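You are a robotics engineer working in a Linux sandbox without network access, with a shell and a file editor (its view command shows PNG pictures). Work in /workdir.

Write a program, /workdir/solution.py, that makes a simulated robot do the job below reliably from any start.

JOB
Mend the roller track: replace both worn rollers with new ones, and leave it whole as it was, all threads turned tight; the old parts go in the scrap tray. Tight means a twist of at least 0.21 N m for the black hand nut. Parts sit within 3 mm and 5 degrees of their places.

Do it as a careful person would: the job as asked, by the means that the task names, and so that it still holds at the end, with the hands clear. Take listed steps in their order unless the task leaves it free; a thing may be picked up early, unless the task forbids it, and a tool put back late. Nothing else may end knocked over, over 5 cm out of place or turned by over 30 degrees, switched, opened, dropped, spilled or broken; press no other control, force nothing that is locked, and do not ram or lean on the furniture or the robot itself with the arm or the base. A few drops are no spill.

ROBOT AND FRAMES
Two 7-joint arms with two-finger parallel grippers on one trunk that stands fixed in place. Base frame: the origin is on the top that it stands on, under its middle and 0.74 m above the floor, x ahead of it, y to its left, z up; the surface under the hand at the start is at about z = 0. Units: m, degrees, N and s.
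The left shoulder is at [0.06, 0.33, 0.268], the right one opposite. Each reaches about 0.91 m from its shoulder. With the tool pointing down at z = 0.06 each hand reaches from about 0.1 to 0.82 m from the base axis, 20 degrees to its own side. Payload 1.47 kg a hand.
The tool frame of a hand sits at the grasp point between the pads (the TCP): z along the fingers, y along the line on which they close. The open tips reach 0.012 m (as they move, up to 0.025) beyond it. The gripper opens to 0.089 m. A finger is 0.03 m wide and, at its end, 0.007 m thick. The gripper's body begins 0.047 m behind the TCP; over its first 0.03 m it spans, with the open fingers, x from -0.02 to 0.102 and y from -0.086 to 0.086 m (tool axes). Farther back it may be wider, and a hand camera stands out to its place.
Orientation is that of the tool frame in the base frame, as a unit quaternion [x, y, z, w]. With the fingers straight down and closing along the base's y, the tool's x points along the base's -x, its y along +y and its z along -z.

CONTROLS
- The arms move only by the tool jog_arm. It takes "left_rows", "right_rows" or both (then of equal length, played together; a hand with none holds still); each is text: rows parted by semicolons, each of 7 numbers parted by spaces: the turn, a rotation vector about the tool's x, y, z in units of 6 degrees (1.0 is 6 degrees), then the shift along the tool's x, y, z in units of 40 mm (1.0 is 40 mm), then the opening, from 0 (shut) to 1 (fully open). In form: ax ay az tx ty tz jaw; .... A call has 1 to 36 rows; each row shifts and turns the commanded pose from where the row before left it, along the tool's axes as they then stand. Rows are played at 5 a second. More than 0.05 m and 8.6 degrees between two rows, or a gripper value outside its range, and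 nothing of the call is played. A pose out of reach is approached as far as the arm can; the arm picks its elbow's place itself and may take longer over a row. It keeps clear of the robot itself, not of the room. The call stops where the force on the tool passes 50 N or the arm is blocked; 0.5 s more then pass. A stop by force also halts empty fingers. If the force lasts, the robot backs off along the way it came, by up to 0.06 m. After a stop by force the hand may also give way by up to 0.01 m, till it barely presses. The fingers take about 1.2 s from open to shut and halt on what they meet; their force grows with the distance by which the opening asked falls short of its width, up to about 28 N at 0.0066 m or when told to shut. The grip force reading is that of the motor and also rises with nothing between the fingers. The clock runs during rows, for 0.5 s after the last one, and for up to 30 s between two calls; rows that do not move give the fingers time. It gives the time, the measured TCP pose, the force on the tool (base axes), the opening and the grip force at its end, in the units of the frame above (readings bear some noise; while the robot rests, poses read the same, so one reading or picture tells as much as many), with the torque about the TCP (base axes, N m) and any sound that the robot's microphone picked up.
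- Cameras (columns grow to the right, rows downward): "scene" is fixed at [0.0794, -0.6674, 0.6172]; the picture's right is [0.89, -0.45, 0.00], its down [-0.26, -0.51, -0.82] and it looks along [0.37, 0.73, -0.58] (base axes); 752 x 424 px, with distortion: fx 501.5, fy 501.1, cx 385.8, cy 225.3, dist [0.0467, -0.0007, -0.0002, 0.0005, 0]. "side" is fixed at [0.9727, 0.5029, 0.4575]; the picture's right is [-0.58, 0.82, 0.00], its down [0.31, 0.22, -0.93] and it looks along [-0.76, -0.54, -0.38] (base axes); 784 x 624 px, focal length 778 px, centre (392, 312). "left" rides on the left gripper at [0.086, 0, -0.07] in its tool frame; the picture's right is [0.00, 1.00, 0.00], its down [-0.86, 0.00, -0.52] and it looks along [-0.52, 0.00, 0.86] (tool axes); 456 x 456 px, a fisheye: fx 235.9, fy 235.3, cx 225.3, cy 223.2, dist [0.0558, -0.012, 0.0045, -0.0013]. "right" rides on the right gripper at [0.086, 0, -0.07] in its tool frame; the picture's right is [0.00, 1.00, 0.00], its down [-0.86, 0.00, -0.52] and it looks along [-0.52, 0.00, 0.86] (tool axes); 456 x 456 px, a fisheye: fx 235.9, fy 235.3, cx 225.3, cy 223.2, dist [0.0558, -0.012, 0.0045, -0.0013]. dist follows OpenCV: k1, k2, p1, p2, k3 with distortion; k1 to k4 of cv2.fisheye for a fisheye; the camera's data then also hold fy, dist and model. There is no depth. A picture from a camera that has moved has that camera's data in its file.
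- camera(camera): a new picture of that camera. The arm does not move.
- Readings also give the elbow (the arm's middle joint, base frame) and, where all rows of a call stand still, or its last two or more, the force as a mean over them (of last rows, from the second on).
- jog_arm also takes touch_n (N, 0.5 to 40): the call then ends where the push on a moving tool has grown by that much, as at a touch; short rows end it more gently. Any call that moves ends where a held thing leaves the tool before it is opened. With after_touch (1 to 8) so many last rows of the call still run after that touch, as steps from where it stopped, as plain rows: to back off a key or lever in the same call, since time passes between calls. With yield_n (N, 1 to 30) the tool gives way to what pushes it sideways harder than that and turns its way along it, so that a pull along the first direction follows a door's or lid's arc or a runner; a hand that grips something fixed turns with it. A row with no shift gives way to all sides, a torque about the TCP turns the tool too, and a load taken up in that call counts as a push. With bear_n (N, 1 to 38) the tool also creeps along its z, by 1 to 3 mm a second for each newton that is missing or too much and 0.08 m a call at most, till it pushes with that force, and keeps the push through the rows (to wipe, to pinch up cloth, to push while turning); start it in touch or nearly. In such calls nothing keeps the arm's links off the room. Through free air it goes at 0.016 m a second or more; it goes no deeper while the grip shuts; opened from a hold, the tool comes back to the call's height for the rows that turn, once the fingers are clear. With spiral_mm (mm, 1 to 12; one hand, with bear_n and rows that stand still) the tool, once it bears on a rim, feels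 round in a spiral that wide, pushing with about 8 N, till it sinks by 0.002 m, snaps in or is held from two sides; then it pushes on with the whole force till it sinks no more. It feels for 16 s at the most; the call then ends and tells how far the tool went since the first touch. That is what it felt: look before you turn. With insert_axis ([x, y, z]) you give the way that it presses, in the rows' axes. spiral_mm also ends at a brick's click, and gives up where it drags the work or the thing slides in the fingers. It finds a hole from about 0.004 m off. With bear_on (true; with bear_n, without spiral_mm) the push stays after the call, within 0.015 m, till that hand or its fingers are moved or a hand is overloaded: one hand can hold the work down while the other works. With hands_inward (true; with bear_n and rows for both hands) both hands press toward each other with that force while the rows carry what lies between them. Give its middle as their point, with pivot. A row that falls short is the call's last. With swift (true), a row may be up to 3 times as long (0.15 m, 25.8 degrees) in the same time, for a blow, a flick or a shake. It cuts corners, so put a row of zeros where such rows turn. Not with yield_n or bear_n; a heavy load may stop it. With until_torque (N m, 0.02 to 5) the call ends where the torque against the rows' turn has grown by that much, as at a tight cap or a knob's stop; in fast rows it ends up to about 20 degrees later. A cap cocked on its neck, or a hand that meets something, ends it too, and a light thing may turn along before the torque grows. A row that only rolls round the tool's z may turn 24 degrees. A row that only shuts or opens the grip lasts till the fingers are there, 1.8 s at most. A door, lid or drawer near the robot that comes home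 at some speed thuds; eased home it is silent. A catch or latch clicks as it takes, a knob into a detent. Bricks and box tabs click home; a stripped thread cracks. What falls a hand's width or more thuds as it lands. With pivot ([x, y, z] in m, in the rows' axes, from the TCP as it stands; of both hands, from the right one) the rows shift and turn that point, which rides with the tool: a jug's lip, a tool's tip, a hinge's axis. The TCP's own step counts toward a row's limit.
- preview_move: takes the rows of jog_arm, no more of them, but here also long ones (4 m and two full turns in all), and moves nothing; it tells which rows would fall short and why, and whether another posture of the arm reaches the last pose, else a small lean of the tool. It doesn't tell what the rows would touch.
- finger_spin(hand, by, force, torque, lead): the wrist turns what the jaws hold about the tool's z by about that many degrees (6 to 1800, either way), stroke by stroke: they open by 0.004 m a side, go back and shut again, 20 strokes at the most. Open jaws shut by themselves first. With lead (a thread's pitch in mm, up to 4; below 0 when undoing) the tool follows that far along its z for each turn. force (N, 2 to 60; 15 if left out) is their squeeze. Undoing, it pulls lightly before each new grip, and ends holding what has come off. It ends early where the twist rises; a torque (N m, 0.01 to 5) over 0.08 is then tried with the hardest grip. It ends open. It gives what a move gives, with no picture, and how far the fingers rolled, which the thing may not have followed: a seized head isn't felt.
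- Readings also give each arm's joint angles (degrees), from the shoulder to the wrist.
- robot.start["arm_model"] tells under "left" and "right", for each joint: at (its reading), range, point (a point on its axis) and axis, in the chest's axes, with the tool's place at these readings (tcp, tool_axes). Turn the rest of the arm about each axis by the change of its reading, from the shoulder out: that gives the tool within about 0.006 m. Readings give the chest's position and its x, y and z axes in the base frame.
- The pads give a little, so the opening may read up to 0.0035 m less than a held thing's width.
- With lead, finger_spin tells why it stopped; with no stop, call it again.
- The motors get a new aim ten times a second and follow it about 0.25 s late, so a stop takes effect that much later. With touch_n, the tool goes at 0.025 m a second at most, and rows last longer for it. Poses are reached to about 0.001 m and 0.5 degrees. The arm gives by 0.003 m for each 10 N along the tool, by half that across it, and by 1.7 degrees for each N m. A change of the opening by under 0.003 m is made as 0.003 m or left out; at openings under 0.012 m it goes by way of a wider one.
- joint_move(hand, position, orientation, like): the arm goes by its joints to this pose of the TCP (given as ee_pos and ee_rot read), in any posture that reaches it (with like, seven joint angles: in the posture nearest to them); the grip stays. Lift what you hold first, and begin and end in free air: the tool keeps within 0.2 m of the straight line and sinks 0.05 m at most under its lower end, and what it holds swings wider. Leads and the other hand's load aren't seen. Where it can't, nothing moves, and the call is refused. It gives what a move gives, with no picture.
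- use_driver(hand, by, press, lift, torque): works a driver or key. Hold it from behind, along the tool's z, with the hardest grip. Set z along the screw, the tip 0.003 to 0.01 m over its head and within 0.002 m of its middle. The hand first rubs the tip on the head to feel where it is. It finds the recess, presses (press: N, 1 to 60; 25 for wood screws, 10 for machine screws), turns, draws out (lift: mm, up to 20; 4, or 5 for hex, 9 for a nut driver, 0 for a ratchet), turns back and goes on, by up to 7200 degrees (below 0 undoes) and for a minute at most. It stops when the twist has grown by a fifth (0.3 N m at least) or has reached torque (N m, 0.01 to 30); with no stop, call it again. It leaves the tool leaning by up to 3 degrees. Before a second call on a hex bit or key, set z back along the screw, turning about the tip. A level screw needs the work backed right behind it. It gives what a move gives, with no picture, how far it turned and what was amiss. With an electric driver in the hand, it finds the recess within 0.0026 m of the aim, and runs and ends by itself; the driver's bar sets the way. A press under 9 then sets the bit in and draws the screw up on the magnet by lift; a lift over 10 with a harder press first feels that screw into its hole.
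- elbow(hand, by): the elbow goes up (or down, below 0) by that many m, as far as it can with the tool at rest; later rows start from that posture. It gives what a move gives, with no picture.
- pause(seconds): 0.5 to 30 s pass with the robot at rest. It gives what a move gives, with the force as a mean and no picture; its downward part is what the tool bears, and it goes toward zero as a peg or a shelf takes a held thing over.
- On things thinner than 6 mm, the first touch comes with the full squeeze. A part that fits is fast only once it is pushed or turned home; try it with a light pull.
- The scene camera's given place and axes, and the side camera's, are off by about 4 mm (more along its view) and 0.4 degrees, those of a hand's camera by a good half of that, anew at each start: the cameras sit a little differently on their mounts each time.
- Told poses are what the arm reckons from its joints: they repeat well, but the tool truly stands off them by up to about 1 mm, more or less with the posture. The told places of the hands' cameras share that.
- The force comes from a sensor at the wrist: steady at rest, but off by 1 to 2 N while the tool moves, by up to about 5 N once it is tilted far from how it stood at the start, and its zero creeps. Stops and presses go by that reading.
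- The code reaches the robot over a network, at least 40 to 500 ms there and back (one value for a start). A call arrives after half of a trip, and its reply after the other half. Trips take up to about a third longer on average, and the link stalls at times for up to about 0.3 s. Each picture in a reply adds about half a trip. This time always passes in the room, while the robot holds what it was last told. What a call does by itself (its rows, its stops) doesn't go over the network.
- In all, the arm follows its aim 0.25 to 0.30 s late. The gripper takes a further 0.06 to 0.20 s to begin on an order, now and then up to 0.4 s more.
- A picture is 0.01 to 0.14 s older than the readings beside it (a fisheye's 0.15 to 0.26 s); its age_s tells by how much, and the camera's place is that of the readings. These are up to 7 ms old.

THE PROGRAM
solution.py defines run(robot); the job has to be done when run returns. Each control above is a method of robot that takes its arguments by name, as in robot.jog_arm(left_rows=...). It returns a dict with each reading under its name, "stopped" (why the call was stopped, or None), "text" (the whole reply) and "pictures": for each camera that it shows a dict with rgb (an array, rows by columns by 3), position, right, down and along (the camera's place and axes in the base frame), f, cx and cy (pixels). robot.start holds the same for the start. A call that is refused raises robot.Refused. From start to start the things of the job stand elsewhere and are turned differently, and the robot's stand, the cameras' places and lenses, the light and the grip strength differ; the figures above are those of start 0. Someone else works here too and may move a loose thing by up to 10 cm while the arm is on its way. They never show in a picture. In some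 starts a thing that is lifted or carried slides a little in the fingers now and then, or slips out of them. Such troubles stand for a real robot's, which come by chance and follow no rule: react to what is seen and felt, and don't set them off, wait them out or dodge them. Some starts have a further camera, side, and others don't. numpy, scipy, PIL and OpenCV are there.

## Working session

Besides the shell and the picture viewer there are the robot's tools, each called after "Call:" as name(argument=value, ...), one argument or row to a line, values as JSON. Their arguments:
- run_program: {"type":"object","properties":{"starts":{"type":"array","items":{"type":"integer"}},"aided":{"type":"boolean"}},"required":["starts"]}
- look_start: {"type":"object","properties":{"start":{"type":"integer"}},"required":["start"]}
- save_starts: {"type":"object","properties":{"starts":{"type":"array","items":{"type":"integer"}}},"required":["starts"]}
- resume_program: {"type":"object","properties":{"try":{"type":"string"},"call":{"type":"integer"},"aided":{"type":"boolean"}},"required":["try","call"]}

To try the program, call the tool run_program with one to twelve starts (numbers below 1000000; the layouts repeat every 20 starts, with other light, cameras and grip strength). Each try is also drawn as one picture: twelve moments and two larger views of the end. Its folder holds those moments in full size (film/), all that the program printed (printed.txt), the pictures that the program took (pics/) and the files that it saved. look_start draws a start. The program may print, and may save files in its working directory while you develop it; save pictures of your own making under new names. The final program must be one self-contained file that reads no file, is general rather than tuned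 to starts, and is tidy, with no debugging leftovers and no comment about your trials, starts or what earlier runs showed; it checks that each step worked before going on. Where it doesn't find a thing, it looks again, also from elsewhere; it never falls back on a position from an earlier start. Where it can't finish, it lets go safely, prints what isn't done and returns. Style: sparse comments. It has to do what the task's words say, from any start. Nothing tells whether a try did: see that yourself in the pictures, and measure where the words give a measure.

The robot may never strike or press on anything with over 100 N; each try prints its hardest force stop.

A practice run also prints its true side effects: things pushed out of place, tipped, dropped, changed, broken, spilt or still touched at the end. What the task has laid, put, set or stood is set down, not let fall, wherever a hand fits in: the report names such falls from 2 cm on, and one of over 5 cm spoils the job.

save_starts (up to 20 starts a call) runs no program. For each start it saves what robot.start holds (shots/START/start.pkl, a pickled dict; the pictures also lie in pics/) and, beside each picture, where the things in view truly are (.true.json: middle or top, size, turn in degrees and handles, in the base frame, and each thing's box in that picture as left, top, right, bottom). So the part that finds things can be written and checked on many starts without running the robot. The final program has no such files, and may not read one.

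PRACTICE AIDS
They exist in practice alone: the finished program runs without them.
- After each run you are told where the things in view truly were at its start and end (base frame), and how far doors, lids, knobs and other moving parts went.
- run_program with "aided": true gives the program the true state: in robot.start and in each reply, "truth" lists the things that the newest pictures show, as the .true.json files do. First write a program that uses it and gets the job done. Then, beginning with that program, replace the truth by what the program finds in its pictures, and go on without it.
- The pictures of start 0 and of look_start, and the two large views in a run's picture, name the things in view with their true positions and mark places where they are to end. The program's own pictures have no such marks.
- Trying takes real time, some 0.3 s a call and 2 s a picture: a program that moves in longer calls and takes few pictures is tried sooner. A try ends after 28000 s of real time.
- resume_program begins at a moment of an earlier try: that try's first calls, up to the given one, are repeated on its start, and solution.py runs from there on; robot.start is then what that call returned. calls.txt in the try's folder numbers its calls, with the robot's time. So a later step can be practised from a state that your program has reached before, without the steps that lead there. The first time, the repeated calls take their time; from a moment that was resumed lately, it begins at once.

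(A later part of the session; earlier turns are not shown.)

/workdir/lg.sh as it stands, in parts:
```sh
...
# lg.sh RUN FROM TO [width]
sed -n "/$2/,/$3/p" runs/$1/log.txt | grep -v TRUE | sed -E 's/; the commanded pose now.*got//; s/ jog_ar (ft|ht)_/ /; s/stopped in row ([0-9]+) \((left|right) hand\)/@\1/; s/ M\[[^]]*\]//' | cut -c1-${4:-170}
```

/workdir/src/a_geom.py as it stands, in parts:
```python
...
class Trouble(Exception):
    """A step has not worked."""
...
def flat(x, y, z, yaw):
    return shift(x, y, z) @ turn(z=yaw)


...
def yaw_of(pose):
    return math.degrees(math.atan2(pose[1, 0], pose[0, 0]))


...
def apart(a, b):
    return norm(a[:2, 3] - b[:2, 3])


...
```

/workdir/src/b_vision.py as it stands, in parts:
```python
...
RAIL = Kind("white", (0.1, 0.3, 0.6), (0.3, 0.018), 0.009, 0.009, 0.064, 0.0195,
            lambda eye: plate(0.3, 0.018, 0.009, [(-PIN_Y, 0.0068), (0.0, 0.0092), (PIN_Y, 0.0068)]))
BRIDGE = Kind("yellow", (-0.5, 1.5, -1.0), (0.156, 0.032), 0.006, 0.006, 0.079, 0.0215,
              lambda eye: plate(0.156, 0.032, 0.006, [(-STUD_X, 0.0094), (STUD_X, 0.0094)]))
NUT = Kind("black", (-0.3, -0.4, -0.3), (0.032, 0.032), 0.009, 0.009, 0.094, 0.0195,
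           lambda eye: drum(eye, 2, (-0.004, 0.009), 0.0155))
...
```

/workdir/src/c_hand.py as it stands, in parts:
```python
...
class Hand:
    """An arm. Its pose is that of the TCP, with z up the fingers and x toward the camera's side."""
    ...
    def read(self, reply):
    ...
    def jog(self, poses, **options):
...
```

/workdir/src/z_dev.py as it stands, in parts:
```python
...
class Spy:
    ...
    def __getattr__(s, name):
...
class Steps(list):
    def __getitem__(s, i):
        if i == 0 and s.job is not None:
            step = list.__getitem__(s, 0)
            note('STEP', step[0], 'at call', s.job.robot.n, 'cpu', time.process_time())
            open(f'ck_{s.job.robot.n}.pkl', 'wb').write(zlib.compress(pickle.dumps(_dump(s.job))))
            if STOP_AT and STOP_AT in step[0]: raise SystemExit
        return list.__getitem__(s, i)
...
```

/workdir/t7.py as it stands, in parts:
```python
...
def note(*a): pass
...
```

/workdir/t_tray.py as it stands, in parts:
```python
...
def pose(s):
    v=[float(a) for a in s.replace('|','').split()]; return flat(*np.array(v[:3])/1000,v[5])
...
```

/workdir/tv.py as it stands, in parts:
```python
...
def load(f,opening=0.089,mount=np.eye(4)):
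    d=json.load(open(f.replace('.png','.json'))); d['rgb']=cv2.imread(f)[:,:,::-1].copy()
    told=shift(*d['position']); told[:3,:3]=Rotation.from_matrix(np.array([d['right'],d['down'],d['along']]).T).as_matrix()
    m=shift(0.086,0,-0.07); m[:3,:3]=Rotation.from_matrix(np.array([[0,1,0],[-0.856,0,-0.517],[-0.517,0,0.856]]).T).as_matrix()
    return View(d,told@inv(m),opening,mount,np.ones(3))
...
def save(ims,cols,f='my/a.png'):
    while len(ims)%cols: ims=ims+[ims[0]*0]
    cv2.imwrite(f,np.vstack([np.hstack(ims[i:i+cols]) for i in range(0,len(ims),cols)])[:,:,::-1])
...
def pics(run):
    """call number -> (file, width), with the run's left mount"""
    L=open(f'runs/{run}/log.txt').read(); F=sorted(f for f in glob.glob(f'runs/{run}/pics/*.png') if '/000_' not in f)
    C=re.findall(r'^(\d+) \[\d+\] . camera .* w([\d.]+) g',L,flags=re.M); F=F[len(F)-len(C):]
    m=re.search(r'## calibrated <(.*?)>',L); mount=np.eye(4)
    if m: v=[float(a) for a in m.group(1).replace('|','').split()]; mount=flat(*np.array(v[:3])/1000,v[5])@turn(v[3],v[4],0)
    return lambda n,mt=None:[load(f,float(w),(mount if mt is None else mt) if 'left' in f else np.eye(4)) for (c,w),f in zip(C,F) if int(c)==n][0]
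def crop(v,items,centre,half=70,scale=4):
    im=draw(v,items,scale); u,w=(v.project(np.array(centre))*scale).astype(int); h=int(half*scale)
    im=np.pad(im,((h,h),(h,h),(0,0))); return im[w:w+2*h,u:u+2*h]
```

```bash
cd /workdir && sed -n '/STEP tighten the near nut/,$p' runs/013_start23/log.txt | sed -E 's/; the commanded pose now.*got//; s/ jog_ar (ft|ht)_/ /; s/ M\[[^]]*\]//; s/^   TRUE.*(nut\[[^ ]* nut\[[^ ]*).*/   T \1/' | cut -c1-300 | head -60
```

```text
## STEP tighten the near nut at call 365 cpu 36.024
366 [972] l rows=1 <380.1 50.7 155.5 | -0.1 -0.1 -0.1> F[-0.2, -0.8, 0.6] w0.0497 g0 q[ 56 128  -1]  
367 [977] l rows=19 <167.9 634.8 153.8 | 0.2 -0.5 -39.9> F[-0.4, -1.2, 0.5] w0.0497 g0 q[  26  152 -123]  
368 [978] l rows=2 <170.8 635.2 73.9 | -0.2 0.2 -39.9> F[0.3, -0.9, 0.4] w0.0497 g0 q[  13  157 -119]  
370 [980] l camera  <171.0 635.1 73.8 | -0.1 0.3 -39.9> F[0.3, -0.9, 0.3] w0.0497 g0 q[  13  158 -119]  
   TRUE roller[380, 180, 46]@-90/90 roller[380, 24, 46]@-90/90 roller[380, 76, 46]@-90/90 roller[380, 128, 46]@-90/90 roller[380, -28, 46]@-90/90 roller[380, -80, 46]@-90/90 rail[321, 50, 64]@-90/0 rail[439, 50, 64]@-90/0 bridge[380, 50, 89]@-90/0 nut[171, 635, 9]@123/180 nut[426, 530, 9]@-80/0 worn
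## locate near nut <170.0 635.0 9.0 | 0.0 0.0 -40.0> <172.9 633.1 8.9 | 0.0 0.0 -40.0> 1.000
371 [981] l rows=1 <173.9 632.6 63.6 | -0.1 0.2 -39.9> F[0.0, -1.0, 0.8] w0.0497 g0 q[  11  158 -118]  
372 [983] l rows=8,touch_n=4.0 <173.7 633.4 28.4 | -0.2 0.2 -39.9> F[-0.2, -1.2, 0.0] w0.0497 g0 q[   2  159 -111]  
373 [985] l rows=1 <173.3 633.6 28.7 | -0.1 0.3 -39.9> F[-0.3, -1.0, 0.8] w0.0304 g28 q[   2  159 -111]  
374 [987] l rows=7 <173.3 632.5 78.5 | -0.1 0.2 -39.9> F[0.0, -1.4, 0.0] w0.0304 g28 q[  14  158 -119]  
375 [988] l rows=3 <173.4 632.9 155.3 | -0.1 0.2 -39.9> F[0.0, -1.0, -0.4] w0.0304 g28 q[  26  152 -122]  
376 [993] l rows=19 <317.8 48.5 154.0 | 0.3 0.3 -0.2> F[0.5, -0.9, 0.0] w0.0304 g28 q[ 69 135  -1]  
377 [994] l rows=1 <321.2 50.3 155.0 | -0.2 -0.2 0.3> F[0.1, -0.9, 0.1] w0.0304 g28 q[ 70 136  -1]  
378 [995] l rows=1 <321.0 50.8 143.1 | -0.1 -0.3 0.2> F[0.1, -0.8, 0.0] w0.0304 g28 q[ 70 137  -2]  
380 [996] l camera  <321.1 50.7 143.3 | -0.1 -0.3 0.2> F[0.2, -1.1, 0.1] w0.0304 g28 q[ 70 137  -2]  
   TRUE roller[380, 180, 46]@-90/90 roller[380, 24, 46]@-90/90 roller[380, 76, 46]@-90/90 roller[380, 128, 46]@-90/90 roller[380, -28, 46]@-90/90 roller[380, -80, 46]@-90/90 rail[321, 50, 64]@-90/0 rail[439, 50, 64]@-90/0 bridge[380, 50, 89]@-90/0 nut[318, 51, 124]@163/179 nut[426, 530, 9]@-80/0 wor
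## in hand near nut <0.1 0.0 -19.8 | 0.0 0.0 0.0> <-2.9 -0.4 -23.6 | -0.0 2.0 -0.0> 0.781
381 [998] l rows=1 <322.5 50.9 135.4 | -0.3 -1.9 -0.2> F[-0.2, -1.1, 0.2] w0.0304 g28 q[ 64 139   0]  
382 [998] l rows=1 <322.9 50.3 134.6 | -0.3 -1.9 -0.2> F[-0.2, -1.2, 0.3] w0.0304 g28 q[ 64 139   0]  
383 [1001] l rows=7,touch_n=3.0 <322.5 50.6 121.4 | -0.3 -1.9 -0.2> F[0.0, -1.1, 0.0] w0.0304 g28 q[ 65 140   0]  
## insert near nut 0 <-0.1 0.3 -3.8 | -0.3 0.1 -0.2>
384 [1002] l rows=1 <322.3 50.1 121.3 | -0.1 -2.2 0.2> F[-0.1, -1.0, 0.6] w0.0423 g0 q[ 65 139   0]  
385 [1003] l rows=1 <320.8 50.8 122.3 | -0.1 -0.1 0.2> F[0.1, -1.1, 0.5] w0.0423 g0 q[ 64 138   0]  
386 [1004] l rows=1 <321.0 49.5 122.3 | -0.1 -0.1 0.2> F[-0.2, -1.2, 0.1] w0.0423 g0 q[ 64 138   0]  
387 [1005] l rows=1 <319.9 49.3 122.2 | -0.1 -0.1 0.2> F[0.1, -1.1, 0.2] w0.0423 g0 q[ 64 138   0]  
388 [1006] l rows=1 <320.0 49.7 122.1 | 0.2 0.0 -0.1> F[0.0, -1.1, 0.3] w0.0423 g0 q[ 64 138   0]  
389 [1068] l finger by=1800,force=15,lead=1.25,torque=0.3 <321.1 51.4 123.4 | -0.4 0.7 168.9> F[0.0, -1.1, 0.9] w0.0259 g0 q[  18  144 -161]  ['fingers rolled: 1090.0', 'strokes: 7']
390 [1143] l finger by=1800,force=15,lead=1.25,torque=0.3 <321.0 50.8 124.5 | 0.7 0.2 168.0> F[-0.4, -1.0, 0.6] w0.0259 g0 q[  18  143 -164]  ['fingers rolled: 1080.0', 'strokes: 7']
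391 [1203] l finger by=1800,force=15,lead=1.25,torque=0.3 <321.0 51.3 125.3 | 1.2 -0.3 167.5> F[-0.5, -1.0, 0.5] w0.0276 g0 q[  18  143 -165]  ['fingers rolled: 900.0', 'strokes: 6']
392 [1256] l finger by=1800,force=15,lead=1.25,torque=0.3 <321.1 50.5 127.4 | -0.7 0.5 24.7> F[-0.7, -1.3, 1.3] w0.0 g22 q[ 59 139  26] the grip shut on nothing ['fingers rolled: 376.0', 'strokes: 4']
393 [1258] l finger by=90,force=15,torque=0.3 <321.1 50.5 127.4 | -0.7 0.5 24.7> F[-0.7, -1.4, 1.5] w0.0 g23 q[ 59 139  26] the jaws are shut, and hold nothing ['fingers rolled: 0.0', 'strokes: 0']
## TROUBLE tighten the near nut the near nut has not become tight
394 [1260] l rows=1 <321.1 50.4 128.2 | -0.8 0.5 24.6> F[0.0, -2.2, 2.7] w0.0115 g0 q[ 59 139  26]  
395 [1261] l rows=2 <320.4 51.4 154.7 | -0.8 0.5 24.6> F[-0.8, -1.0, 0.4] w0.0119 g0 q[ 59 137  27]  
## STEP tighten the near nut at call 395 cpu 36.477
396 [1262] l rows=2 <320.2 50.3 220.0 | -0.0 -0.2 24.7> F[-0.7, -1.0, 0.5] w0.0808 g0 q[ 58 131  29]  
398 [1263] l camera  <320.3 50.4 219.9 | -0.0 -0.2 24.7> F[-0.7, -1.2, 0.4] w0.0886 g0 q[ 58 131  29]  
   TRUE roller[380, 180, 46]@-90/90 roller[380, 24, 46]@-90/90 roller[380, 76, 46]@-90/90 roller[380, 128, 46]@-90/90 roller[380, -28, 46]@-90/90 roller[380, -80, 46]@-90/90 rail[321, 50, 64]@-90/0 rail[439, 50, 64]@-90/0 bridge[380, 50, 89]@-90/0 nut[321, 51, 94]@-55/180 nut[426, 530, 9]@-80/0 worn
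## candidate 0.583 <322.4 49.9 90.0 | 0.0 0.0 0.0> <320.9 50.7 89.8 | 0.2 0.1 0.0> 1.000
## candidate 0.622 <420.4 103.9 10.0 | 0.0 0.0 0.0> <419.2 106.0 29.9 | -0.0 0.4 0.0> 0.452
399 [1267] l rows=4 <320.8 51.0 154.6 | 0.1 0.3 0.0> F[-0.7, -1.1, 0.3] w0.0497 g0 q[ 54 137   5]  
400 [1268] l rows=1,touch_n=4.0 <320.7 50.8 154.0 | 0.1 0.2 0.1> F[-0.6, -1.0, 0.7] w0.0497 g0 q[ 54 137   5]  
402 [1269] l camera  <320.7 50.8 154.1 | 0.1 0.3 0.1> F[-0.7, -1.2, 0.7] w0.0497 g0 q[ 54 137   5]  
   TRUE roller[380, 180, 46]@-90/90 roller[380, 24, 46]@-90/90 roller[380, 76, 46]@-90/90 roller[380, 128, 46]@-90/90 roller[380, -28, 46]@-90/90 roller[380, -80, 46]@-90/90 rail[321, 50, 64]@-90/0 rail[439, 50, 64]@-90/0 bridge[380, 50, 89]@-90/0 nut[321, 51, 94]@-55/180 nut[426, 530, 9]@-80/0 worn
## locate near nut <320.9 50.7 89.8 | 0.2 0.1 0.0> <320.6 50.5 89.3 | 0.2 0.1 0.0> 1.000
403 [1270] l rows=1 <320.6 51.0 144.0 | -0.1 0.0 0.1> F[-0.2, -0.6, 1.5] w0.0497 g0 q[ 54 138   5]  
404 [1273] l rows=8,touch_n=4.0 <320.7 50.9 108.3 | -0.1 -0.2 0.1> F[-0.6, -0.9, 0.8] w0.0497 g0 q[ 53 140   3]  
405 [1274] l rows=1 <321.0 50.6 108.9 | -0.1 -0.2 0.1> F[0.0, -0.9, 2.7] w0.0315 g28 q[ 53 140   4]  
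406 [1292] l finger by=-1800,force=15,lead=-1.25,torque=0.8 <320.7 49.0 115.6 | -0.1 -0.2 70.3> F[-0.2, -1.4, 0.3] w0.0311 g28 q[ 62 139  71] it has come off its thread and is still held ['fingers rolled: -250.0', 'strokes: 2']
407 [1295] l rows=7 <319.8 48.8 165.4 | -0.1 -0.2 70.3> F[-0.2, -1.0, 0.1] w0.0301 g28 q[ 61 136  73]  
408 [1297] l rows=10 <321.2 49.6 154.0 | 0.0 -0.3 0.0> F[-0.6, -1.4, 0.4] w0.0301 g28 q[ 47 138   9]  
409 [1298] l rows=1 <320.2 49.6 142.1 | -0.1 -0.2 0.1> F[-0.4, -0.8, 0.1] w0.0301 g28 q[ 46 139   9]  
411 [1300] l camera  <320.3 49.7 142.3 | -0.0 -0.2 0.1> F[-0.7, -1.1, 0.1] w0.0301 g28 q[ 46 139   9]  
   TRUE roller[380, 180, 46]@-90/90 roller[380, 24, 46]@-90/90 roller[380, 76, 46]@-90/90 roller[380, 128, 46]@-90/90 roller[380, -28, 46]@-90/90 roller[380, -80, 46]@-90/90 rail[321, 50, 64]@-90/0 rail[439, 50, 64]@-90/0 bridge[380, 50, 89]@-89/0 nut[321, 50, 126]@116/180 nut[426, 530, 9]@-80/0 wor
## in hand near nut <-0.5 0.0 -19.6 | 0.0 0.0 0.0> <0.0 -0.4 -20.7 | 0.0 2.8 -0.0> 0.733
412 [1301] l rows=2 <319.9 50.3 131.6 | 0.1 -2.5 0.1> F[-0.6, -1.3, 0.4] w0.0301 g28 q[ 48 141   9]  
413 [1303] l rows=7,touch_n=3.0 <319.5 50.1 117.6 | 0.1 -2.5 0.1> F[-0.4, -1.1, 0.3] w0.0301 g28 q[ 47 142   8]  
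## insert near nut 0 <-0.1 -0.2 -4.6 | 0.1 0.3 0.1>
414 [1305] l rows=1 <319.4 50.2 117.6 | 0.2 -3.0 0.1> F[-0.4, -1.0, 0.3] w0.042 g0 q[ 48 142   8]  
```

```bash
cd /workdir && cat > lg.sh <<'E'
#!/bin/bash
# lg.sh RUN FROM TO [width] [truth-name]
sed -n "/$2/,/$3/p" runs/$1/log.txt | python3 -c "
import sys,re
for l in sys.stdin:
    l=l.rstrip()
    if l.startswith('   TRUE'):
        if '${5:-}': print('   T',' '.join(re.findall(r'${5:-}\[.*?\]@\S+',l)))
        continue
    l=re.sub(r'; the commanded pose now.*got|; the commanded pose is now the measured one| M\[[^]]*\]','',l); l=re.sub(r' jog_ar (ft|ht)_',' ',l); l=re.sub(r'stopped in row (\d+) \((left|right) hand\)',r'@\1',l)
    print(l[:${4:-170}])"
E
./lg.sh 013_start12 'STEP fit the first new' 'TROUBLE' 260 | head -20; grep -n 'l jog\|l joint' runs/013_start12/log.txt | tail -3 | cut -c1-400;  grep -E '## (inspect|orange|seated)' runs/013_start2/log.txt runs/013_start25/log.txt runs/013_start27/log.txt | cut -c1-150
```

```text
## STEP fit the first new roller at call 190 cpu 21.712
191 [715] l rows=18 <223.3 430.5 156.4 | 0.1 -0.2 17.6> F[-0.4, -0.1, 0.3] w0.0455 g0 q[ 94 167  39]
192 [716] l rows=2 <223.0 431.0 127.5 | 0.3 -0.1 18.1> F[-0.4, -0.2, 0.1] w0.0455 g0 q[ 95 170  38]
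193 [717] l rows=1 <223.0 431.0 127.6 | 0.3 -0.1 18.1> F[-0.3, 0.0, 0.4] w0.0455 g0 q[ 95 170  38]
194 [718] l rows=1 <223.0 431.0 127.6 | 0.3 -0.1 18.1> F[-0.3, 0.0, 0.3] w0.0455 g0 q[ 95 170  38]
## TROUBLE fit the first new roller the left arm does not reach [0.22 0.43 0.08]
## STEP fit the first new roller at call 195 cpu 21.741
196 [720] l rows=2 <223.7 431.9 128.1 | -0.1 -0.1 18.1> F[-0.3, -0.1, 0.3] w0.0455 g0 q[ 96 170  38]
197 [721] l rows=2 <223.7 431.9 128.1 | -0.1 -0.1 18.1> F[-0.3, 0.0, 0.3] w0.0455 g0 q[ 96 170  38]
198 [722] l rows=2 <223.7 431.9 128.1 | -0.1 -0.1 18.1> F[-0.3, 0.0, 0.3] w0.0455 g0 q[ 96 170  38]
## TROUBLE fit the first new roller the left arm does not reach [0.22 0.43 0.08]
## STEP fit the first new roller at call 199 cpu 21.759
200 [724] l rows=2 <223.0 431.4 127.7 | -0.1 -0.1 18.1> F[-0.5, 0.1, 0.3] w0.0455 g0 q[ 96 170  38]
201 [725] l rows=1 <222.9 431.4 127.7 | -0.1 -0.2 18.1> F[-0.3, 0.0, 0.4] w0.0455 g0 q[ 96 170  38]
202 [726] l rows=1 <222.9 431.4 127.7 | -0.1 -0.1 18.1> F[-0.3, 0.1, 0.4] w0.0455 g0 q[ 96 170  38]
## TROUBLE fit the first new roller the left arm does not reach [0.22 0.43 0.08]
## STEP fit the first new roller at call 203 cpu 21.778
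204 [728] l rows=2 <222.4 432.1 128.1 | -0.1 0.2 17.7> F[-0.3, 0.1, 0.1] w0.0455 g0 q[ 96 170  37]
205 [729] l rows=2 <223.0 431.4 128.2 | -0.1 0.1 17.7> F[-0.3, 0.2, 0.2] w0.0455 g0 q[ 96 170  38]
206 [730] l rows=2 <223.0 431.4 128.2 | -0.1 0.1 17.7> F[-0.2, 0.2, 0.2] w0.0455 g0 q[ 96 170  38]
280:213 [737] l jog_ar ft_rows=2 <223.3 431.6 128.0 | -0.1 0.1 18.2> F[-0.3, 0.0, 0.3] M[-0.02, -0.05, 0.01] w0.0455 g0 q[ 96 170  38]  
281:214 [738] l jog_ar ft_rows=2 <223.3 431.6 128.0 | -0.1 0.1 18.2> F[-0.2, 0.0, 0.4] M[-0.01, -0.03, 0.01] w0.0455 g0 q[ 96 170  38]  
283:215 [739] l jog_ar ft_rows=2 <223.1 431.6 154.8 | 0.0 0.0 18.2> F[0.0, 0.0, 0.1] M[-0.01, 0.0, 0.0] w0.0455 g0 q[ 94 167  39]  
runs/013_start2/log.txt:## orange [1.000 1.000 0.000 1.000 0.000 0.989]
runs/013_start2/log.txt:## seated first new roller <-0.3 0.0 0.0 | -0.0 -0.0 0.2> 0.768
runs/013_start2/log.txt:## seated second new roller <0.3 0.4 0.0 | -0.0 0.0 -0.1> 0.768
runs/013_start2/log.txt:## seated far rail <0.9 -0.1 0.0 | 0.0 0.1 0.0> 0.929
runs/013_start2/log.txt:## seated near rail <0.4 0.4 0.0 | 0.0 -0.2 -0.1> 0.934
runs/013_start2/log.txt:## seated bridge <0.6 -0.7 0.0 | 0.0 0.1 0.2> 0.923
runs/013_start2/log.txt:## seated near nut <0.1 -0.2 -0.1 | 0.0 0.0 -0.0> 0.976
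runs/013_start2/log.txt:## seated far nut <0.1 -0.2 -0.1 | 0.0 0.0 -0.0> 1.000
runs/013_start2/log.txt:## orange [1.000 1.000 0.442 1.000 1.000 0.955]
runs/013_start2/log.txt:## inspect [1.000 0.976 0.538 0.805 0.814]
runs/013_start2/log.txt:## orange [0.000 1.000 1.000 0.585 0.995 0.973]
runs/013_start2/log.txt:## inspect [1.000 1.000 0.529 0.786 0.806]
runs/013_start2/log.txt:## orange [1.000 1.000 0.857 1.000 1.000 1.000]
runs/013_start2/log.txt:## inspect [1.000 1.000 0.567 0.814 0.839]
runs/013_start25/log.txt:## orange [1.000 1.000 0.000 1.000 0.000 1.000]
runs/013_start25/log.txt:## seated first new roller <0.7 -0.1 0.0 | 0.0 -0.1 -0.2> 0.756
runs/013_start25/log.txt:## seated second new roller <-0.3 0.3 0.0 | -0.0 0.1 -0.1> 0.793
runs/013_start25/log.txt:## seated far rail <0.6 -0.1 0.0 | 0.0 0.1 0.3> 0.897
runs/013_start25/log.txt:## seated near rail <0.1 0.3 -0.0 | -0.0 -0.1 0.0> 0.897
runs/013_start25/log.txt:## seated bridge <0.5 -0.4 0.0 | -0.0 0.1 -0.1> 0.913
runs/013_start25/log.txt:## seated near nut <-0.1 -0.3 0.4 | 0.0 0.0 -0.0> 0.976
runs/013_start25/log.txt:## seated far nut <0.0 0.1 0.1 | 0.0 0.0 -0.0> 1.000
runs/013_start25/log.txt:## orange [1.000 1.000 0.889 0.939 1.000 1.000]
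runs/013_start25/log.txt:## inspect [1.000 0.976 0.567 0.814 0.814]
runs/013_start27/log.txt:## orange [1.000 1.000 0.000 1.000 0.000 1.000]
runs/013_start27/log.txt:## seated first new roller <-0.7 0.1 0.0 | -0.0 -0.1 0.3> 0.793
runs/013_start27/log.txt:## seated second new roller <0.3 -0.1 0.0 | 0.0 0.0 0.2> 0.768
runs/013_start27/log.txt:## seated far rail <-0.3 -0.2 -0.0 | -0.0 -0.1 0.2> 0.926
runs/013_start27/log.txt:## seated near rail <0.8 0.5 0.0 | -0.0 0.1 -0.1> 0.917
runs/013_start27/log.txt:## seated bridge <0.8 -0.2 0.0 | 0.0 -0.1 -0.2> 0.894
runs/013_start27/log.txt:## seated near nut <-0.0 -0.1 -0.0 | 0.0 0.0 0.0> 1.000
runs/013_start27/log.txt:## seated far nut <-0.1 0.0 0.2 | 0.0 0.0 0.0> 0.976
runs/013_start27/log.txt:## orange [1.000 1.000 0.868 0.923 1.000 1.000]
runs/013_start27/log.txt:## inspect [1.000 0.976 0.529 0.814 0.814]
```

```bash
cd /workdir && ./lg.sh 013_start27 'DROP near nut' 'STEP tighten the far' 200 nut | grep -v 'rows=[0-9]* <' | head -60
```

```text
## DROP near nut <321.9 149.6 142.7 | 0.1 0.0 -0.2>
## TROUBLE tighten the near nut test drop
## STEP tighten the near nut at call 366 cpu 37.420
369 [930] l camera  <321.5 150.2 219.6 | 0.0 -0.2 -0.2> F[0.2, 0.6, 0.0] w0.0888 g0 q[-30 146  30]
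   T nut[321, 150, 101]@-94/0 nut[367, 650, 9]@-80/0
## candidate 0.954 <315.9 149.6 90.0 | 0.0 0.0 -0.2> <319.2 150.3 98.8 | 0.2 -0.3 -0.2> 1.000
## candidate 0.548 <271.9 151.6 10.0 | 0.0 0.0 -0.2> <313.7 150.4 86.7 | 0.2 -0.6 -0.2> 1.000
371 [933] l rows=1,touch_n=4.0 <319.5 150.4 163.5 | 0.0 -0.2 -0.2> F[0.3, 0.7, 0.2] w0.0499 g0 q[-26 153  30]
373 [934] l camera  <319.5 150.4 163.5 | 0.0 -0.2 -0.2> F[0.3, 0.6, 0.2] w0.0499 g0 q[-26 153  30]
   T nut[321, 150, 101]@-94/0 nut[367, 650, 9]@-80/0
## locate near nut <319.2 150.3 98.8 | 0.2 -0.3 -0.2> <320.5 150.3 101.7 | 0.7 -0.2 -0.2> 1.000
375 [937] l rows=8,touch_n=4.0 <320.3 150.1 120.6 | 0.0 -0.1 -0.2> F[0.3, 0.5, 0.1] w0.0499 g0 q[-21 157  30]
377 [1000] l finger by=-1800,force=15,lead=-1.25,torque=0.8 <322.0 149.9 124.5 | 0.2 -0.1 166.3> F[0.0, 0.4, -0.2] w0.0473 g0 q[-32 154 176]  ['fingers rolled: -710.0', 'strokes: 5']
378 [1076] l finger by=-1800,force=15,lead=-1.25,torque=0.8 <321.4 149.6 127.8 | -0.0 0.6 127.7> F[0.2, 0.6, -0.3] w0.0468 g0 q[-28 155 143] it turns too hard, or the strokes slip, at about 0.72 N m [
## TROUBLE tighten the near nut the near nut has not come off
## STEP tighten the near nut at call 379 cpu 38.475
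382 [1080] l camera  <320.1 150.2 219.9 | -0.1 0.2 127.8> F[0.1, 0.7, -0.3] w0.0888 g0 q[-38 145 142]
   T nut[321, 150, 101]@-93/0 nut[367, 650, 9]@-80/0
## candidate 0.664 <320.5 150.3 100.0 | 0.0 0.0 -0.2> <320.5 149.4 99.1 | -0.1 0.5 -0.2> 0.905
## candidate 0.748 <322.5 146.3 90.0 | 0.0 0.0 -0.2> <320.8 148.9 97.9 | 0.0 0.4 -0.2> 0.905
## candidate 0.680 <304.5 22.3 10.0 | 0.0 0.0 -0.2> <307.3 19.8 10.5 | 0.4 -1.8 -0.2> 0.476
## candidate 0.603 <304.5 168.3 10.0 | 0.0 0.0 -0.2> <307.1 168.9 11.8 | 0.8 -2.4 -0.2> 0.452
384 [1086] l rows=1,touch_n=4.0 <321.1 148.4 162.6 | -0.0 0.3 -0.2> F[0.0, 0.5, -0.3] w0.0499 g0 q[-26 152  28]
386 [1087] l camera  <321.2 148.4 162.6 | -0.0 0.3 -0.2> F[0.1, 0.4, -0.4] w0.0499 g0 q[-26 152  28]
   T nut[321, 150, 101]@-93/0 nut[367, 650, 9]@-80/0
## locate near nut <320.8 148.9 97.9 | 0.0 0.4 -0.2> <320.0 150.1 101.0 | 0.1 0.4 -0.2> 0.952
388 [1090] l rows=7,touch_n=4.0 <320.4 150.0 120.2 | 0.1 -0.1 -0.3> F[0.1, 0.6, -0.3] w0.0499 g0 q[-21 156  28]
390 [1168] l finger by=-1800,force=15,lead=-1.25,torque=0.8 <320.6 150.3 124.4 | 0.1 -0.2 165.2> F[-0.1, 0.9, 0.0] w0.048 g0 q[-32 154 175]  ['fingers rolled: -890.0', 'strokes: 6']
391 [1244] l finger by=-1800,force=15,lead=-1.25,torque=0.8 <321.5 149.5 126.9 | 0.3 0.3 126.6> F[0.1, 0.8, -0.1] w0.0468 g0 q[-28 155 142] it turns too hard, or the strokes slip, at about 0.72 N m ['
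## TROUBLE tighten the near nut the near nut has not come off
## STEP tighten the near nut at call 392 cpu 39.650
395 [1248] l camera  <320.3 150.2 220.0 | 0.1 -0.1 126.8> F[0.0, 1.0, -0.1] w0.0883 g0 q[-37 145 142]
   T nut[321, 150, 101]@-94/0 nut[367, 650, 9]@-80/0
## candidate 0.710 <320.0 150.1 100.0 | 0.0 0.0 -0.2> <320.6 149.5 99.6 | -0.5 0.2 -0.2> 0.905
## candidate 0.770 <322.0 148.1 90.0 | 0.0 0.0 -0.2> <320.9 149.1 98.4 | -0.5 0.3 -0.2> 0.905
## candidate 0.671 <306.0 22.1 10.0 | 0.0 0.0 -0.2> <307.3 18.0 8.9 | 0.2 -0.9 -0.2> 0.571
397 [1255] l rows=1,touch_n=4.0 <321.4 149.0 162.5 | 0.1 0.2 -0.2> F[0.0, 0.9, -0.1] w0.0496 g0 q[-26 152  28]
399 [1256] l camera  <321.3 149.0 162.4 | 0.1 0.2 -0.2> F[0.1, 0.9, 0.0] w0.0496 g0 q[-26 152  28]
   T nut[321, 150, 101]@-94/0 nut[367, 650, 9]@-80/0
## locate near nut <320.9 149.1 98.4 | -0.5 0.3 -0.2> <320.1 150.3 101.5 | -0.4 0.2 -0.2> 0.952
401 [1259] l rows=7,touch_n=4.0 <319.9 150.1 120.5 | -0.3 -0.1 -0.2> F[0.2, 1.0, -0.1] w0.0496 g0 q[-21 157  28]
403 [1271] l finger by=-1800,force=15,lead=-1.25,torque=0.8 <318.9 150.9 126.5 | 0.3 0.1 169.8> F[0.1, 1.0, -0.3] w0.0316 g28 q[-40 154 172] it has come off its thread and is still held ['fingers roll
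408 [1280] l camera  <321.4 151.0 142.5 | 0.1 0.2 0.3> F[0.0, 1.0, 0.0] w0.0316 g28 q[-26 154  22]
   T nut[319, 151, 123]@142/0 nut[367, 650, 9]@-80/0
## in hand near nut <-0.0 0.0 -19.2 | 0.0 0.0 0.0> <-2.8 -0.2 -19.7 | 0.0 0.2 0.0> 0.943
413 [1286] l rows=7,touch_n=3.0 <322.8 150.2 121.1 | -0.1 -0.3 0.2> F[-0.2, 1.0, 0.5] w0.0316 g28 q[-23 156  22] @7: TOUCH
## insert near nut 0 <-0.4 -0.3 -0.1 | -0.1 -0.2 0.2>
418 [1358] l finger by=1800,force=15,lead=1.25,torque=0.3 <320.6 150.1 118.3 | -0.3 0.2 119.7> F[-0.1, 1.1, -0.1] w0.0475 g0 q[ -36  155 -176]  ['fingers rolled: 1140.0', 'strokes: 7']
419 [1422] l finger by=1800,force=15,lead=1.25,torque=0.3 <321.0 150.6 116.6 | 0.0 0.0 119.2> F[-0.4, 1.1, 0.1] w0.0473 g0 q[ -37  154 -176]  ['fingers rolled: 900.0', 'strokes: 6']
420 [1449] l finger by=1800,force=15,lead=1.25,torque=0.3 <321.6 150.5 115.9 | 0.0 0.2 -177.5> F[-0.4, 1.1, 0.1] w0.0468 g0 q[ -24  156 -126] the twist at the wrist rose to the torque asked for ['fing
421 [1461] l finger by=90,force=15,torque=0.3 <321.7 150.4 115.6 | -0.1 0.2 -179.5> F[-0.5, 1.0, 0.1] w0.0449 g0 q[ -24  156 -128] the twist at the wrist rose to the torque asked for ['fingers rolled:
425 [1469] l camera  <321.9 150.5 154.7 | 0.0 0.0 -0.1> F[-0.6, 1.0, 0.0] w0.0449 g0 q[-24 153  36]
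   T nut[321, 150, 94]@112/0 nut[367, 650, 9]@-80/0
## seated near nut <-0.0 -0.1 -0.0 | 0.0 0.0 0.0> 1.000
## STEP tighten the far nut at call 425 cpu 42.501
```

```bash
cd /workdir && ./lg.sh 013_start31 'DROP near nut' 'END' 150 nut | grep -v 'rows=[0-9]* <' | head -12; python3 - <<'E'
exec(open('tv.py').read())
P=pics('013_start23')
ims=[crop(P(46),[],(0.048,0.558,0.009),25,8),crop(P(50),[],(0.048,0.558,0.009),50,4),crop(P(370),[],(0.171,0.635,0.009),50,4),crop(P(380),[],(0.318,0.051,0.124),50,4)]
L=open('runs/013_start25/log.txt').read(); L=L[L.index('STEP tighten the near'):]
C=re.findall(r'^(\d+) \[\d+\] . camera +<(.*?)\|',L,flags=re.M)[:2]
Q=pics('013_start25')
for c,p in C:
    p=np.array([float(a) for a in p.split()])/1000
    ims.append(crop(Q(int(c)),[],(p[0],p[1],0.009 if p[2]<0.1 else p[2]-0.02),50,4))
L=open('runs/013_start31/log.txt').read(); L=L[L.index('DROP near nut'):]
C=re.findall(r'^(\d+) \[\d+\] . camera +<(.*?)\|',L,flags=re.M)
Q=pics('013_start31')
best=sorted(C,key=lambda c:norm(np.array([float(a) for a in c[1].split()])/1000-(0.489,0.398,0.015)))
for c,p in best[:1]+best[8:9]: ims.append(crop(Q(int(c)),[],(0.489,0.398,0.015),25,8))
save(ims,4)
E
```

```text
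## DROP near nut <469.5 410.6 56.6 | 0.0 0.0 39.9>
## TROUBLE tighten the near nut test drop
## STEP tighten the near nut at call 406 cpu 45.216
409 [1169] l camera  <469.7 410.0 220.3 | 0.3 0.2 39.8> F[-1.4, 0.2, 0.3] w0.0888 g0 q[ 17 128  16]
   T nut[489, 398, 15]@-135/90 nut[560, 321, 9]@-2/0
## candidate 0.629 <323.6 242.7 90.0 | 0.0 0.0 39.9> <320.4 237.6 96.3 | -0.1 -0.2 39.9> 0.571
## candidate 0.448 <199.6 168.7 90.0 | 0.0 0.0 39.9> <216.8 148.0 91.1 | 0.5 0.3 39.9> 0.500
## candidate 0.590 <359.6 156.7 10.0 | 0.0 0.0 39.9> <358.3 150.0 14.6 | -1.0 -0.1 39.9> 0.457
411 [1174] l rows=1,touch_n=4.0 <320.8 237.4 161.2 | -0.1 0.0 39.9> F[-1.5, -0.1, 0.4] w0.05 g0 q[ 55 156  23]  ['head pan, tilt: [2.4, 62.9]']
413 [1176] l camera  <320.8 237.4 161.2 | -0.1 0.0 39.9> F[-1.5, -0.1, 0.6] w0.05 g0 q[ 55 156  23]
   T nut[489, 398, 15]@-135/90 nut[560, 321, 9]@-2/0
## locate near nut <320.4 237.6 96.3 | -0.1 -0.2 39.9> <319.3 236.6 95.1 | 0.0 -0.4 39.9> 0.286
```

View /workdir/my/a.png

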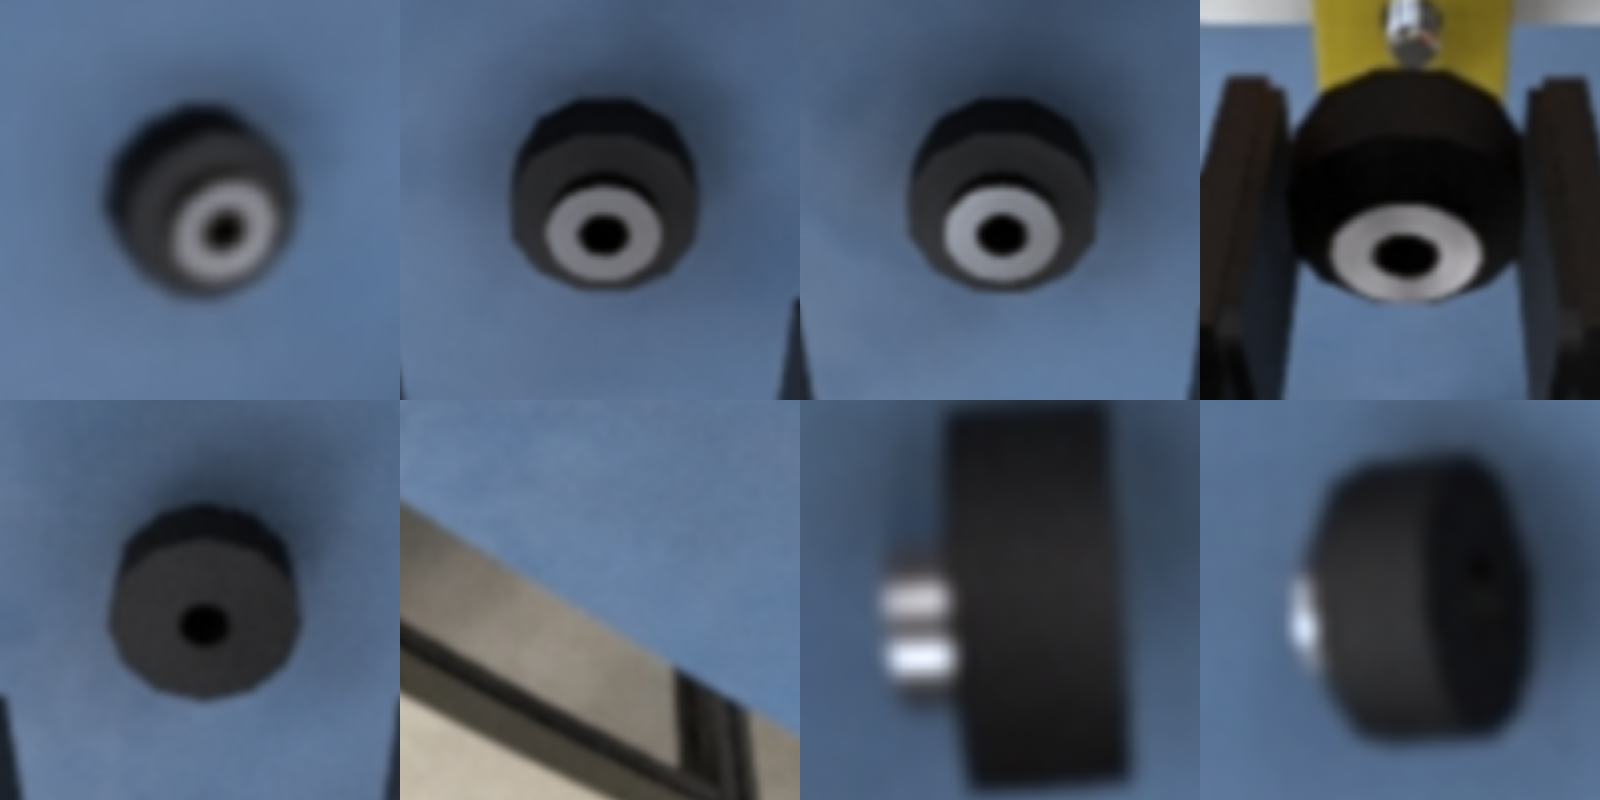

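```bash
cd /workdir && cat > hook_carry.py <<'E'
import random
ATTEMPTS = 14
def hook(job):
    rng = random.Random(str(job.robot.start['left_ee_pos']) + 'SEED')
    spy = job.robot; raw = spy.__getattr__('jog_arm'); jog = Hand.jog; counts = {}
    def my_jog(s, poses, **o):
        part = s.load
        name = list.__getitem__(job.steps, 0)[0]
        if part and not o and apart(poses[-1], s.aim) > 0.12 and len(poses) <= 36 and counts.get(name, 0) < LIMIT(name, part):
            counts[name] = counts.get(name, 0) + 1
            k = rng.randrange(len(poses))
            def cut(**kw):
                key = f'{s.side}_rows'; rows = kw[key].split(';')
                rows = rows[:k] + [r.rsplit(' ', 1)[0] + ' %.3f' % ((part.kind.size[1] + 0.006) / 0.089) for r in rows[k:]]
                return raw(**{key: ';'.join(rows)})
            spy.jog_arm = cut; s.load = None
            jog(s, poses[:k + 4]); del spy.jog_arm
            s.jaw = part.kind.size[1] + 0.006
            note('DROP', part.name, k, len(poses), s.pose)
            part.pose, part.astray = flat(*s.pose[:2, 3], part.pose[2, 3], yaw_of(s.pose)), True
            raise Trouble('test drop')
        jog(s, poses, **o)
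    Hand.jog = my_jog
def LIMIT(name, part): return 0 if part.kind is NUT else 2 if part.kind in (RAIL, BRIDGE) else 1
E
cat > solution.py <<'E'
import numpy as np
def run(robot):
    def show(t,r): print(t, r['left_ee_pos'], r['left_joint angles'], r['left_elbow'], r.get('stopped'))
    show('start', robot.start)
    print({k:(v['range']) for k,v in robot.start.get('arm_model',{}).get('left',{}).items() if isinstance(v,dict) and 'range' in v})
    for i in range(2):
        try: show('elbow', robot.elbow(hand='left', by=0.3))
        except robot.Refused as e: print('refused', e)
    show('down', robot.jog_arm(left_rows='0 0 0 0 0 0.6 0.5;0 0 0 0 0 0.6 0.5'))
    show('up', robot.jog_arm(left_rows='0 0 0 0 0 -1 0.5;0 0 0 0 0 -1 0.5'))
    r=robot.pause(seconds=0.5)
    try: show('joint', robot.joint_move(hand='left', position=r['left_ee_pos'], orientation=r['left_ee_rot'], like=[32,-30,0,150,0,60,0]))
    except robot.Refused as e: print('refused', e)
    show('down', robot.jog_arm(left_rows='0 0 0 0 0 1 0.5;0 0 0 0 0 1 0.5'))
E
python3 - <<'E'
import pickle,glob
f=sorted(glob.glob('/workdir/shots/*/start.pkl'))[0]; d=pickle.load(open(f,'rb')); m=d['arm_model']['left']; print(m if not isinstance(m,dict) else {k:v for k,v in m.items()})
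E
```

```text
{'at': [84.35, -46.39, -42.77, 115.41, -29.99, 100.55, -134.02], 'range': [[-175.0, 175.0], [-116.0, 118.0], [-175.0, 175.0], [-3.0, 181.0], [-175.0, 175.0], [-95.0, 178.0], [-175.0, 175.0]], 'point': [[0.06, 0.33, 0.0], [0.06, 0.33, 0.0], [0.0391, 0.5411, 0.2021], [0.0772, 0.5182, 0.23], [0.3313, 0.313, 0.3591], [0.3313, 0.313, 0.3591], [0.3844, 0.2584, 0.2621]], 'axis': [[0.0, 0.0, -1.0], [0.9951, 0.0984, 0.0], [0.0712, -0.7205, -0.6898], [0.6844, 0.5384, -0.4917], [-0.686, 0.7039, -0.1841], [0.7162, 0.6979, -0.0003], [-0.0005, 0.001, 1.0]], 'slides': [False, False, False, False, False, False, False], 'tcp': [0.3845, 0.2583, 0.1123], 'tool_axes': [[-1.0, -0.0041, -0.0005], [-0.0041, 1.0, -0.001], [0.0005, -0.001, -1.0]]}
```

Call:
resume_program(
  try="013_start12",
  call=194,
  aided=true,
)

```text
start 12: the program ran to its end; ended at 729 s after 7 calls; force stops 0; side effects: none; picture: runs/014_start12/film.png
truly, at the start (base frame, m): orange roller middle [0.28, 0.23, 0.046], turned -90.0 degrees; orange roller middle [0.219, 0.429, 0.025], turned -71.0 degrees; orange roller middle [0.28, 0.126, 0.046], turned -90.0 degrees; orange roller middle [0.239, 0.373, 0.025], turned -71.0 degrees; orange roller middle [0.28, 0.022, 0.046], turned -90.0 degrees; orange roller middle [0.28, -0.03, 0.046], turned -90.0 degrees; white guide rail middle [0.221, 0.1, 0.064], turned -90.0 degrees; white guide rail middle [0.339, 0.1, 0.064], turned -90.0 degrees; yellow sensor bridge middle [0.28, 0.1, 0.089], turned -90.0 degrees; black hand nut middle [0.221, 0.1, 0.094], turned -90.0 degrees; black hand nut middle [0.339, 0.1, 0.094], turned -90.0 degrees; worn roller middle [0.28, 0.178, 0.046], turned -90.0 degrees; worn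 roller middle [0.28, 0.074, 0.046], turned -90.0 degrees; scrap top [0.21, -0.178, 0.004], turned -110.0 degrees; leaflet middle [0.487, 0.175, 0.133], turned -88.0 degrees; scrap tray middle [0.21, -0.178, 0.018], turned -110.0 degrees
truly, at the end (base frame, m): orange roller middle [0.28, 0.23, 0.046], turned -90.0 degrees; orange roller middle [0.219, 0.429, 0.025], turned -71.0 degrees; orange roller middle [0.28, 0.126, 0.046], turned -90.0 degrees; orange roller middle [0.239, 0.373, 0.025], turned -71.0 degrees; orange roller middle [0.28, 0.022, 0.046], turned -90.0 degrees; orange roller middle [0.28, -0.03, 0.046], turned -90.0 degrees; white guide rail middle [0.275, 0.589, 0.009], turned -40.0 degrees; white guide rail middle [0.41, 0.619, 0.009], turned -60.0 degrees; yellow sensor bridge middle [0.529, 0.589, 0.016], turned -170.0 degrees; black hand nut middle [0.111, 0.634, 0.009], turned -50.0 degrees; black hand nut middle [0.409, -0.175, 0.009], turned -171.0 degrees; worn roller middle [0.219, -0.151, 0.018], turned -109.0 degrees; worn roller middle [0.199, -0.205, 0.018], turned -110.0 degrees; scrap top [0.21, -0.178, 0.004], turned -110.0 degrees; roller cradle middle [0.229, 0.401, 0.014], turned -71.0 degrees; leaflet middle [0.487, 0.175, 0.133], turned -88.0 degrees
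start [0.2231, 0.4312, 0.1274] [-152.1, 95.3, 124.0, 170.5, -57.4, 100.7, 38.0] [-0.1799, 0.506, 0.2701] None
{}
elbow [0.2231, 0.4312, 0.1274] [-152.1, 95.3, 124.0, 170.5, -57.4, 100.7, 38.0] [-0.1799, 0.506, 0.2701] None
elbow [0.2231, 0.4312, 0.1274] [-152.1, 95.3, 124.0, 170.5, -57.4, 100.7, 38.0] [-0.1799, 0.506, 0.2701] None
down [0.2231, 0.4312, 0.1274] [-152.1, 95.3, 124.0, 170.5, -57.4, 100.7, 38.0] [-0.1799, 0.506, 0.2701] None
up [0.2231, 0.4311, 0.2075] [-144.2, 90.5, 139.7, 159.7, -42.7, 105.8, 40.3] [-0.1581, 0.5289, 0.3061] None
joint [0.2233, 0.4313, 0.2076] [-4.1, -66.4, -21.2, 163.4, -19.7, 82.2, 7.9] [-0.19, 0.3308, 0.4298] None
down [0.2232, 0.4317, 0.128] [-8.4, -63.0, -27.2, 175.1, -26.4, 67.6, 7.3] [-0.1809, 0.3188, 0.443] None
```

```bash
cd /workdir && for r in 011_start6 011_start9 011_start13; do ./lg.sh $r 'STEP fit the first new' 'STEP fit the far' 200 | grep -E 'g2[0-9] ' | awk 'NR==1 || /rows=1 <[0-9. ]* 3[0-9]\.[0-9] \|/' ; done; cat > solution.py <<'E'
import numpy as np
def run(robot):
    def show(t,r): print(t, r['left_ee_pos'], r['left_joint angles'], r['left_elbow'], r.get('stopped'))
    def prev(rows): print('  preview', robot.preview_move(left_rows=rows)['text'][:700])
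    prev('0 0 0 0 0 1 0.5;0 0 0 0 0 1.2 0.5')
    prev('0 0 0 0.5 0 0 0.5;0 0 0 0 0 1 0.5;0 0 0 0 0 1.2 0.5')
    show('up', robot.jog_arm(left_rows='0 0 0 0 0 -1 0.5;0 0 0 0 0 -1 0.5'))
    r=robot.pause(seconds=0.5)
    show('joint', robot.joint_move(hand='left', position=r['left_ee_pos'], orientation=r['left_ee_rot'], like=[32,-30,0,150,0,60,0]))
    prev('0 0 0 0 0 2 0.5;0 0 0 0 0 1 0.5;0 0 0 0 0 1.2 0.5')
    prev('0 0 0 0.5 0 0 0.5;0 0 0 0 0 2 0.5;0 0 0 0 0 1 0.5;0 0 0 0 0 1.2 0.5')
    show('down', robot.jog_arm(left_rows='0 0 0 0 0 1 0.5;0 0 0 0 0 1 0.5;0 0 0 0 0 1 0.5;0 0 0 0 0 1 0.5'))
E
```

```text
176 [644] l rows=1 <249.1 361.4 38.2 | 0.0 0.0 14.3> F[0.1, 0.0, 0.2] w0.0276 g28 q[-68 178  49]
196 [671] l rows=1 <256.2 302.4 38.4 | 0.1 -0.0 14.1> F[-0.1, 0.5, 0.2] w0.0276 g28 q[-54 178  63]
193 [740] l rows=1 <245.9 370.5 38.6 | -0.1 -0.0 -3.1> F[-1.1, -0.3, 1.0] w0.0276 g28 q[-63 179  26]
213 [777] l rows=1 <226.0 432.0 38.2 | -0.2 -0.0 -3.1> F[-0.9, 0.0, 1.1] w0.0276 g28 q[-77 177  12]
181 [721] l rows=1 <250.7 325.6 37.3 | 0.1 0.0 -16.4> F[-0.6, 0.5, 0.2] w0.0276 g28 q[-57 179  25]
215 [776] l rows=1 <239.0 266.5 37.9 | 0.1 0.4 -16.6> F[-0.4, 0.1, -0.1] w0.0276 g28 q[-53 180  41]
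```

Call:
resume_program(
  try="013_start12",
  call=194,
)

```text
start 12: the program ran to its end; ended at 727 s after 8 calls; force stops 0; side effects: none; picture: runs/015_start12/film.png
truly, at the start (base frame, m): orange roller middle [0.28, 0.23, 0.046], turned -90.0 degrees; orange roller middle [0.219, 0.429, 0.025], turned -71.0 degrees; orange roller middle [0.28, 0.126, 0.046], turned -90.0 degrees; orange roller middle [0.239, 0.373, 0.025], turned -71.0 degrees; orange roller middle [0.28, 0.022, 0.046], turned -90.0 degrees; orange roller middle [0.28, -0.03, 0.046], turned -90.0 degrees; white guide rail middle [0.221, 0.1, 0.064], turned -90.0 degrees; white guide rail middle [0.339, 0.1, 0.064], turned -90.0 degrees; yellow sensor bridge middle [0.28, 0.1, 0.089], turned -90.0 degrees; black hand nut middle [0.221, 0.1, 0.094], turned -90.0 degrees; black hand nut middle [0.339, 0.1, 0.094], turned -90.0 degrees; worn roller middle [0.28, 0.178, 0.046], turned -90.0 degrees; worn roller middle [0.28, 0.074, 0.046], turned -90.0 degrees; scrap top [0.21, -0.178, 0.004], turned -110.0 degrees; leaflet middle [0.487, 0.175, 0.133], turned -88.0 degrees; scrap tray middle [0.21, -0.178, 0.018], turned -110.0 degrees
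truly, at the end (base frame, m): orange roller middle [0.28, 0.23, 0.046], turned -90.0 degrees; orange roller middle [0.219, 0.429, 0.025], turned -71.0 degrees; orange roller middle [0.28, 0.126, 0.046], turned -90.0 degrees; orange roller middle [0.239, 0.373, 0.025], turned -71.0 degrees; orange roller middle [0.28, 0.022, 0.046], turned -90.0 degrees; orange roller middle [0.28, -0.03, 0.046], turned -90.0 degrees; white guide rail middle [0.275, 0.589, 0.009], turned -40.0 degrees; white guide rail middle [0.41, 0.619, 0.009], turned -60.0 degrees; yellow sensor bridge middle [0.529, 0.589, 0.016], turned -170.0 degrees; black hand nut middle [0.111, 0.634, 0.009], turned -50.0 degrees; black hand nut middle [0.409, -0.175, 0.009], turned -171.0 degrees; worn roller middle [0.219, -0.151, 0.018], turned -109.0 degrees; worn roller middle [0.199, -0.205, 0.018], turned -110.0 degrees; scrap top [0.21, -0.178, 0.004], turned -110.0 degrees; roller cradle middle [0.229, 0.401, 0.014], turned -71.0 degrees; leaflet middle [0.487, 0.175, 0.133], turned -88.0 degrees
  preview left hand would fall short: row 1, 2 (row 1: the arm would meet the robot's body; short by 0.04 m and 0.0 degrees; another posture of the arm reaches the last pose)
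  preview left hand would fall short: row 2, 3 (row 2: the arm would meet the robot's body; short by 0.01 m and 0.0 degrees; another posture of the arm reaches the last pose)
up [0.2236, 0.4305, 0.2078] [-144.1, 90.4, 139.8, 159.6, -42.6, 105.8, 40.4] [-0.1581, 0.5302, 0.306] None
joint [0.2243, 0.431, 0.2078] [-4.0, -66.6, -21.1, 163.5, -19.7, 82.1, 8.0] [-0.1901, 0.3319, 0.4289] None
  preview every row is in reach
  preview every row is in reach
down [0.2239, 0.4312, 0.048] [-3.6, -47.0, -47.6, 180.9, -48.2, 46.5, 15.1] [-0.1321, 0.357, 0.494] None
```

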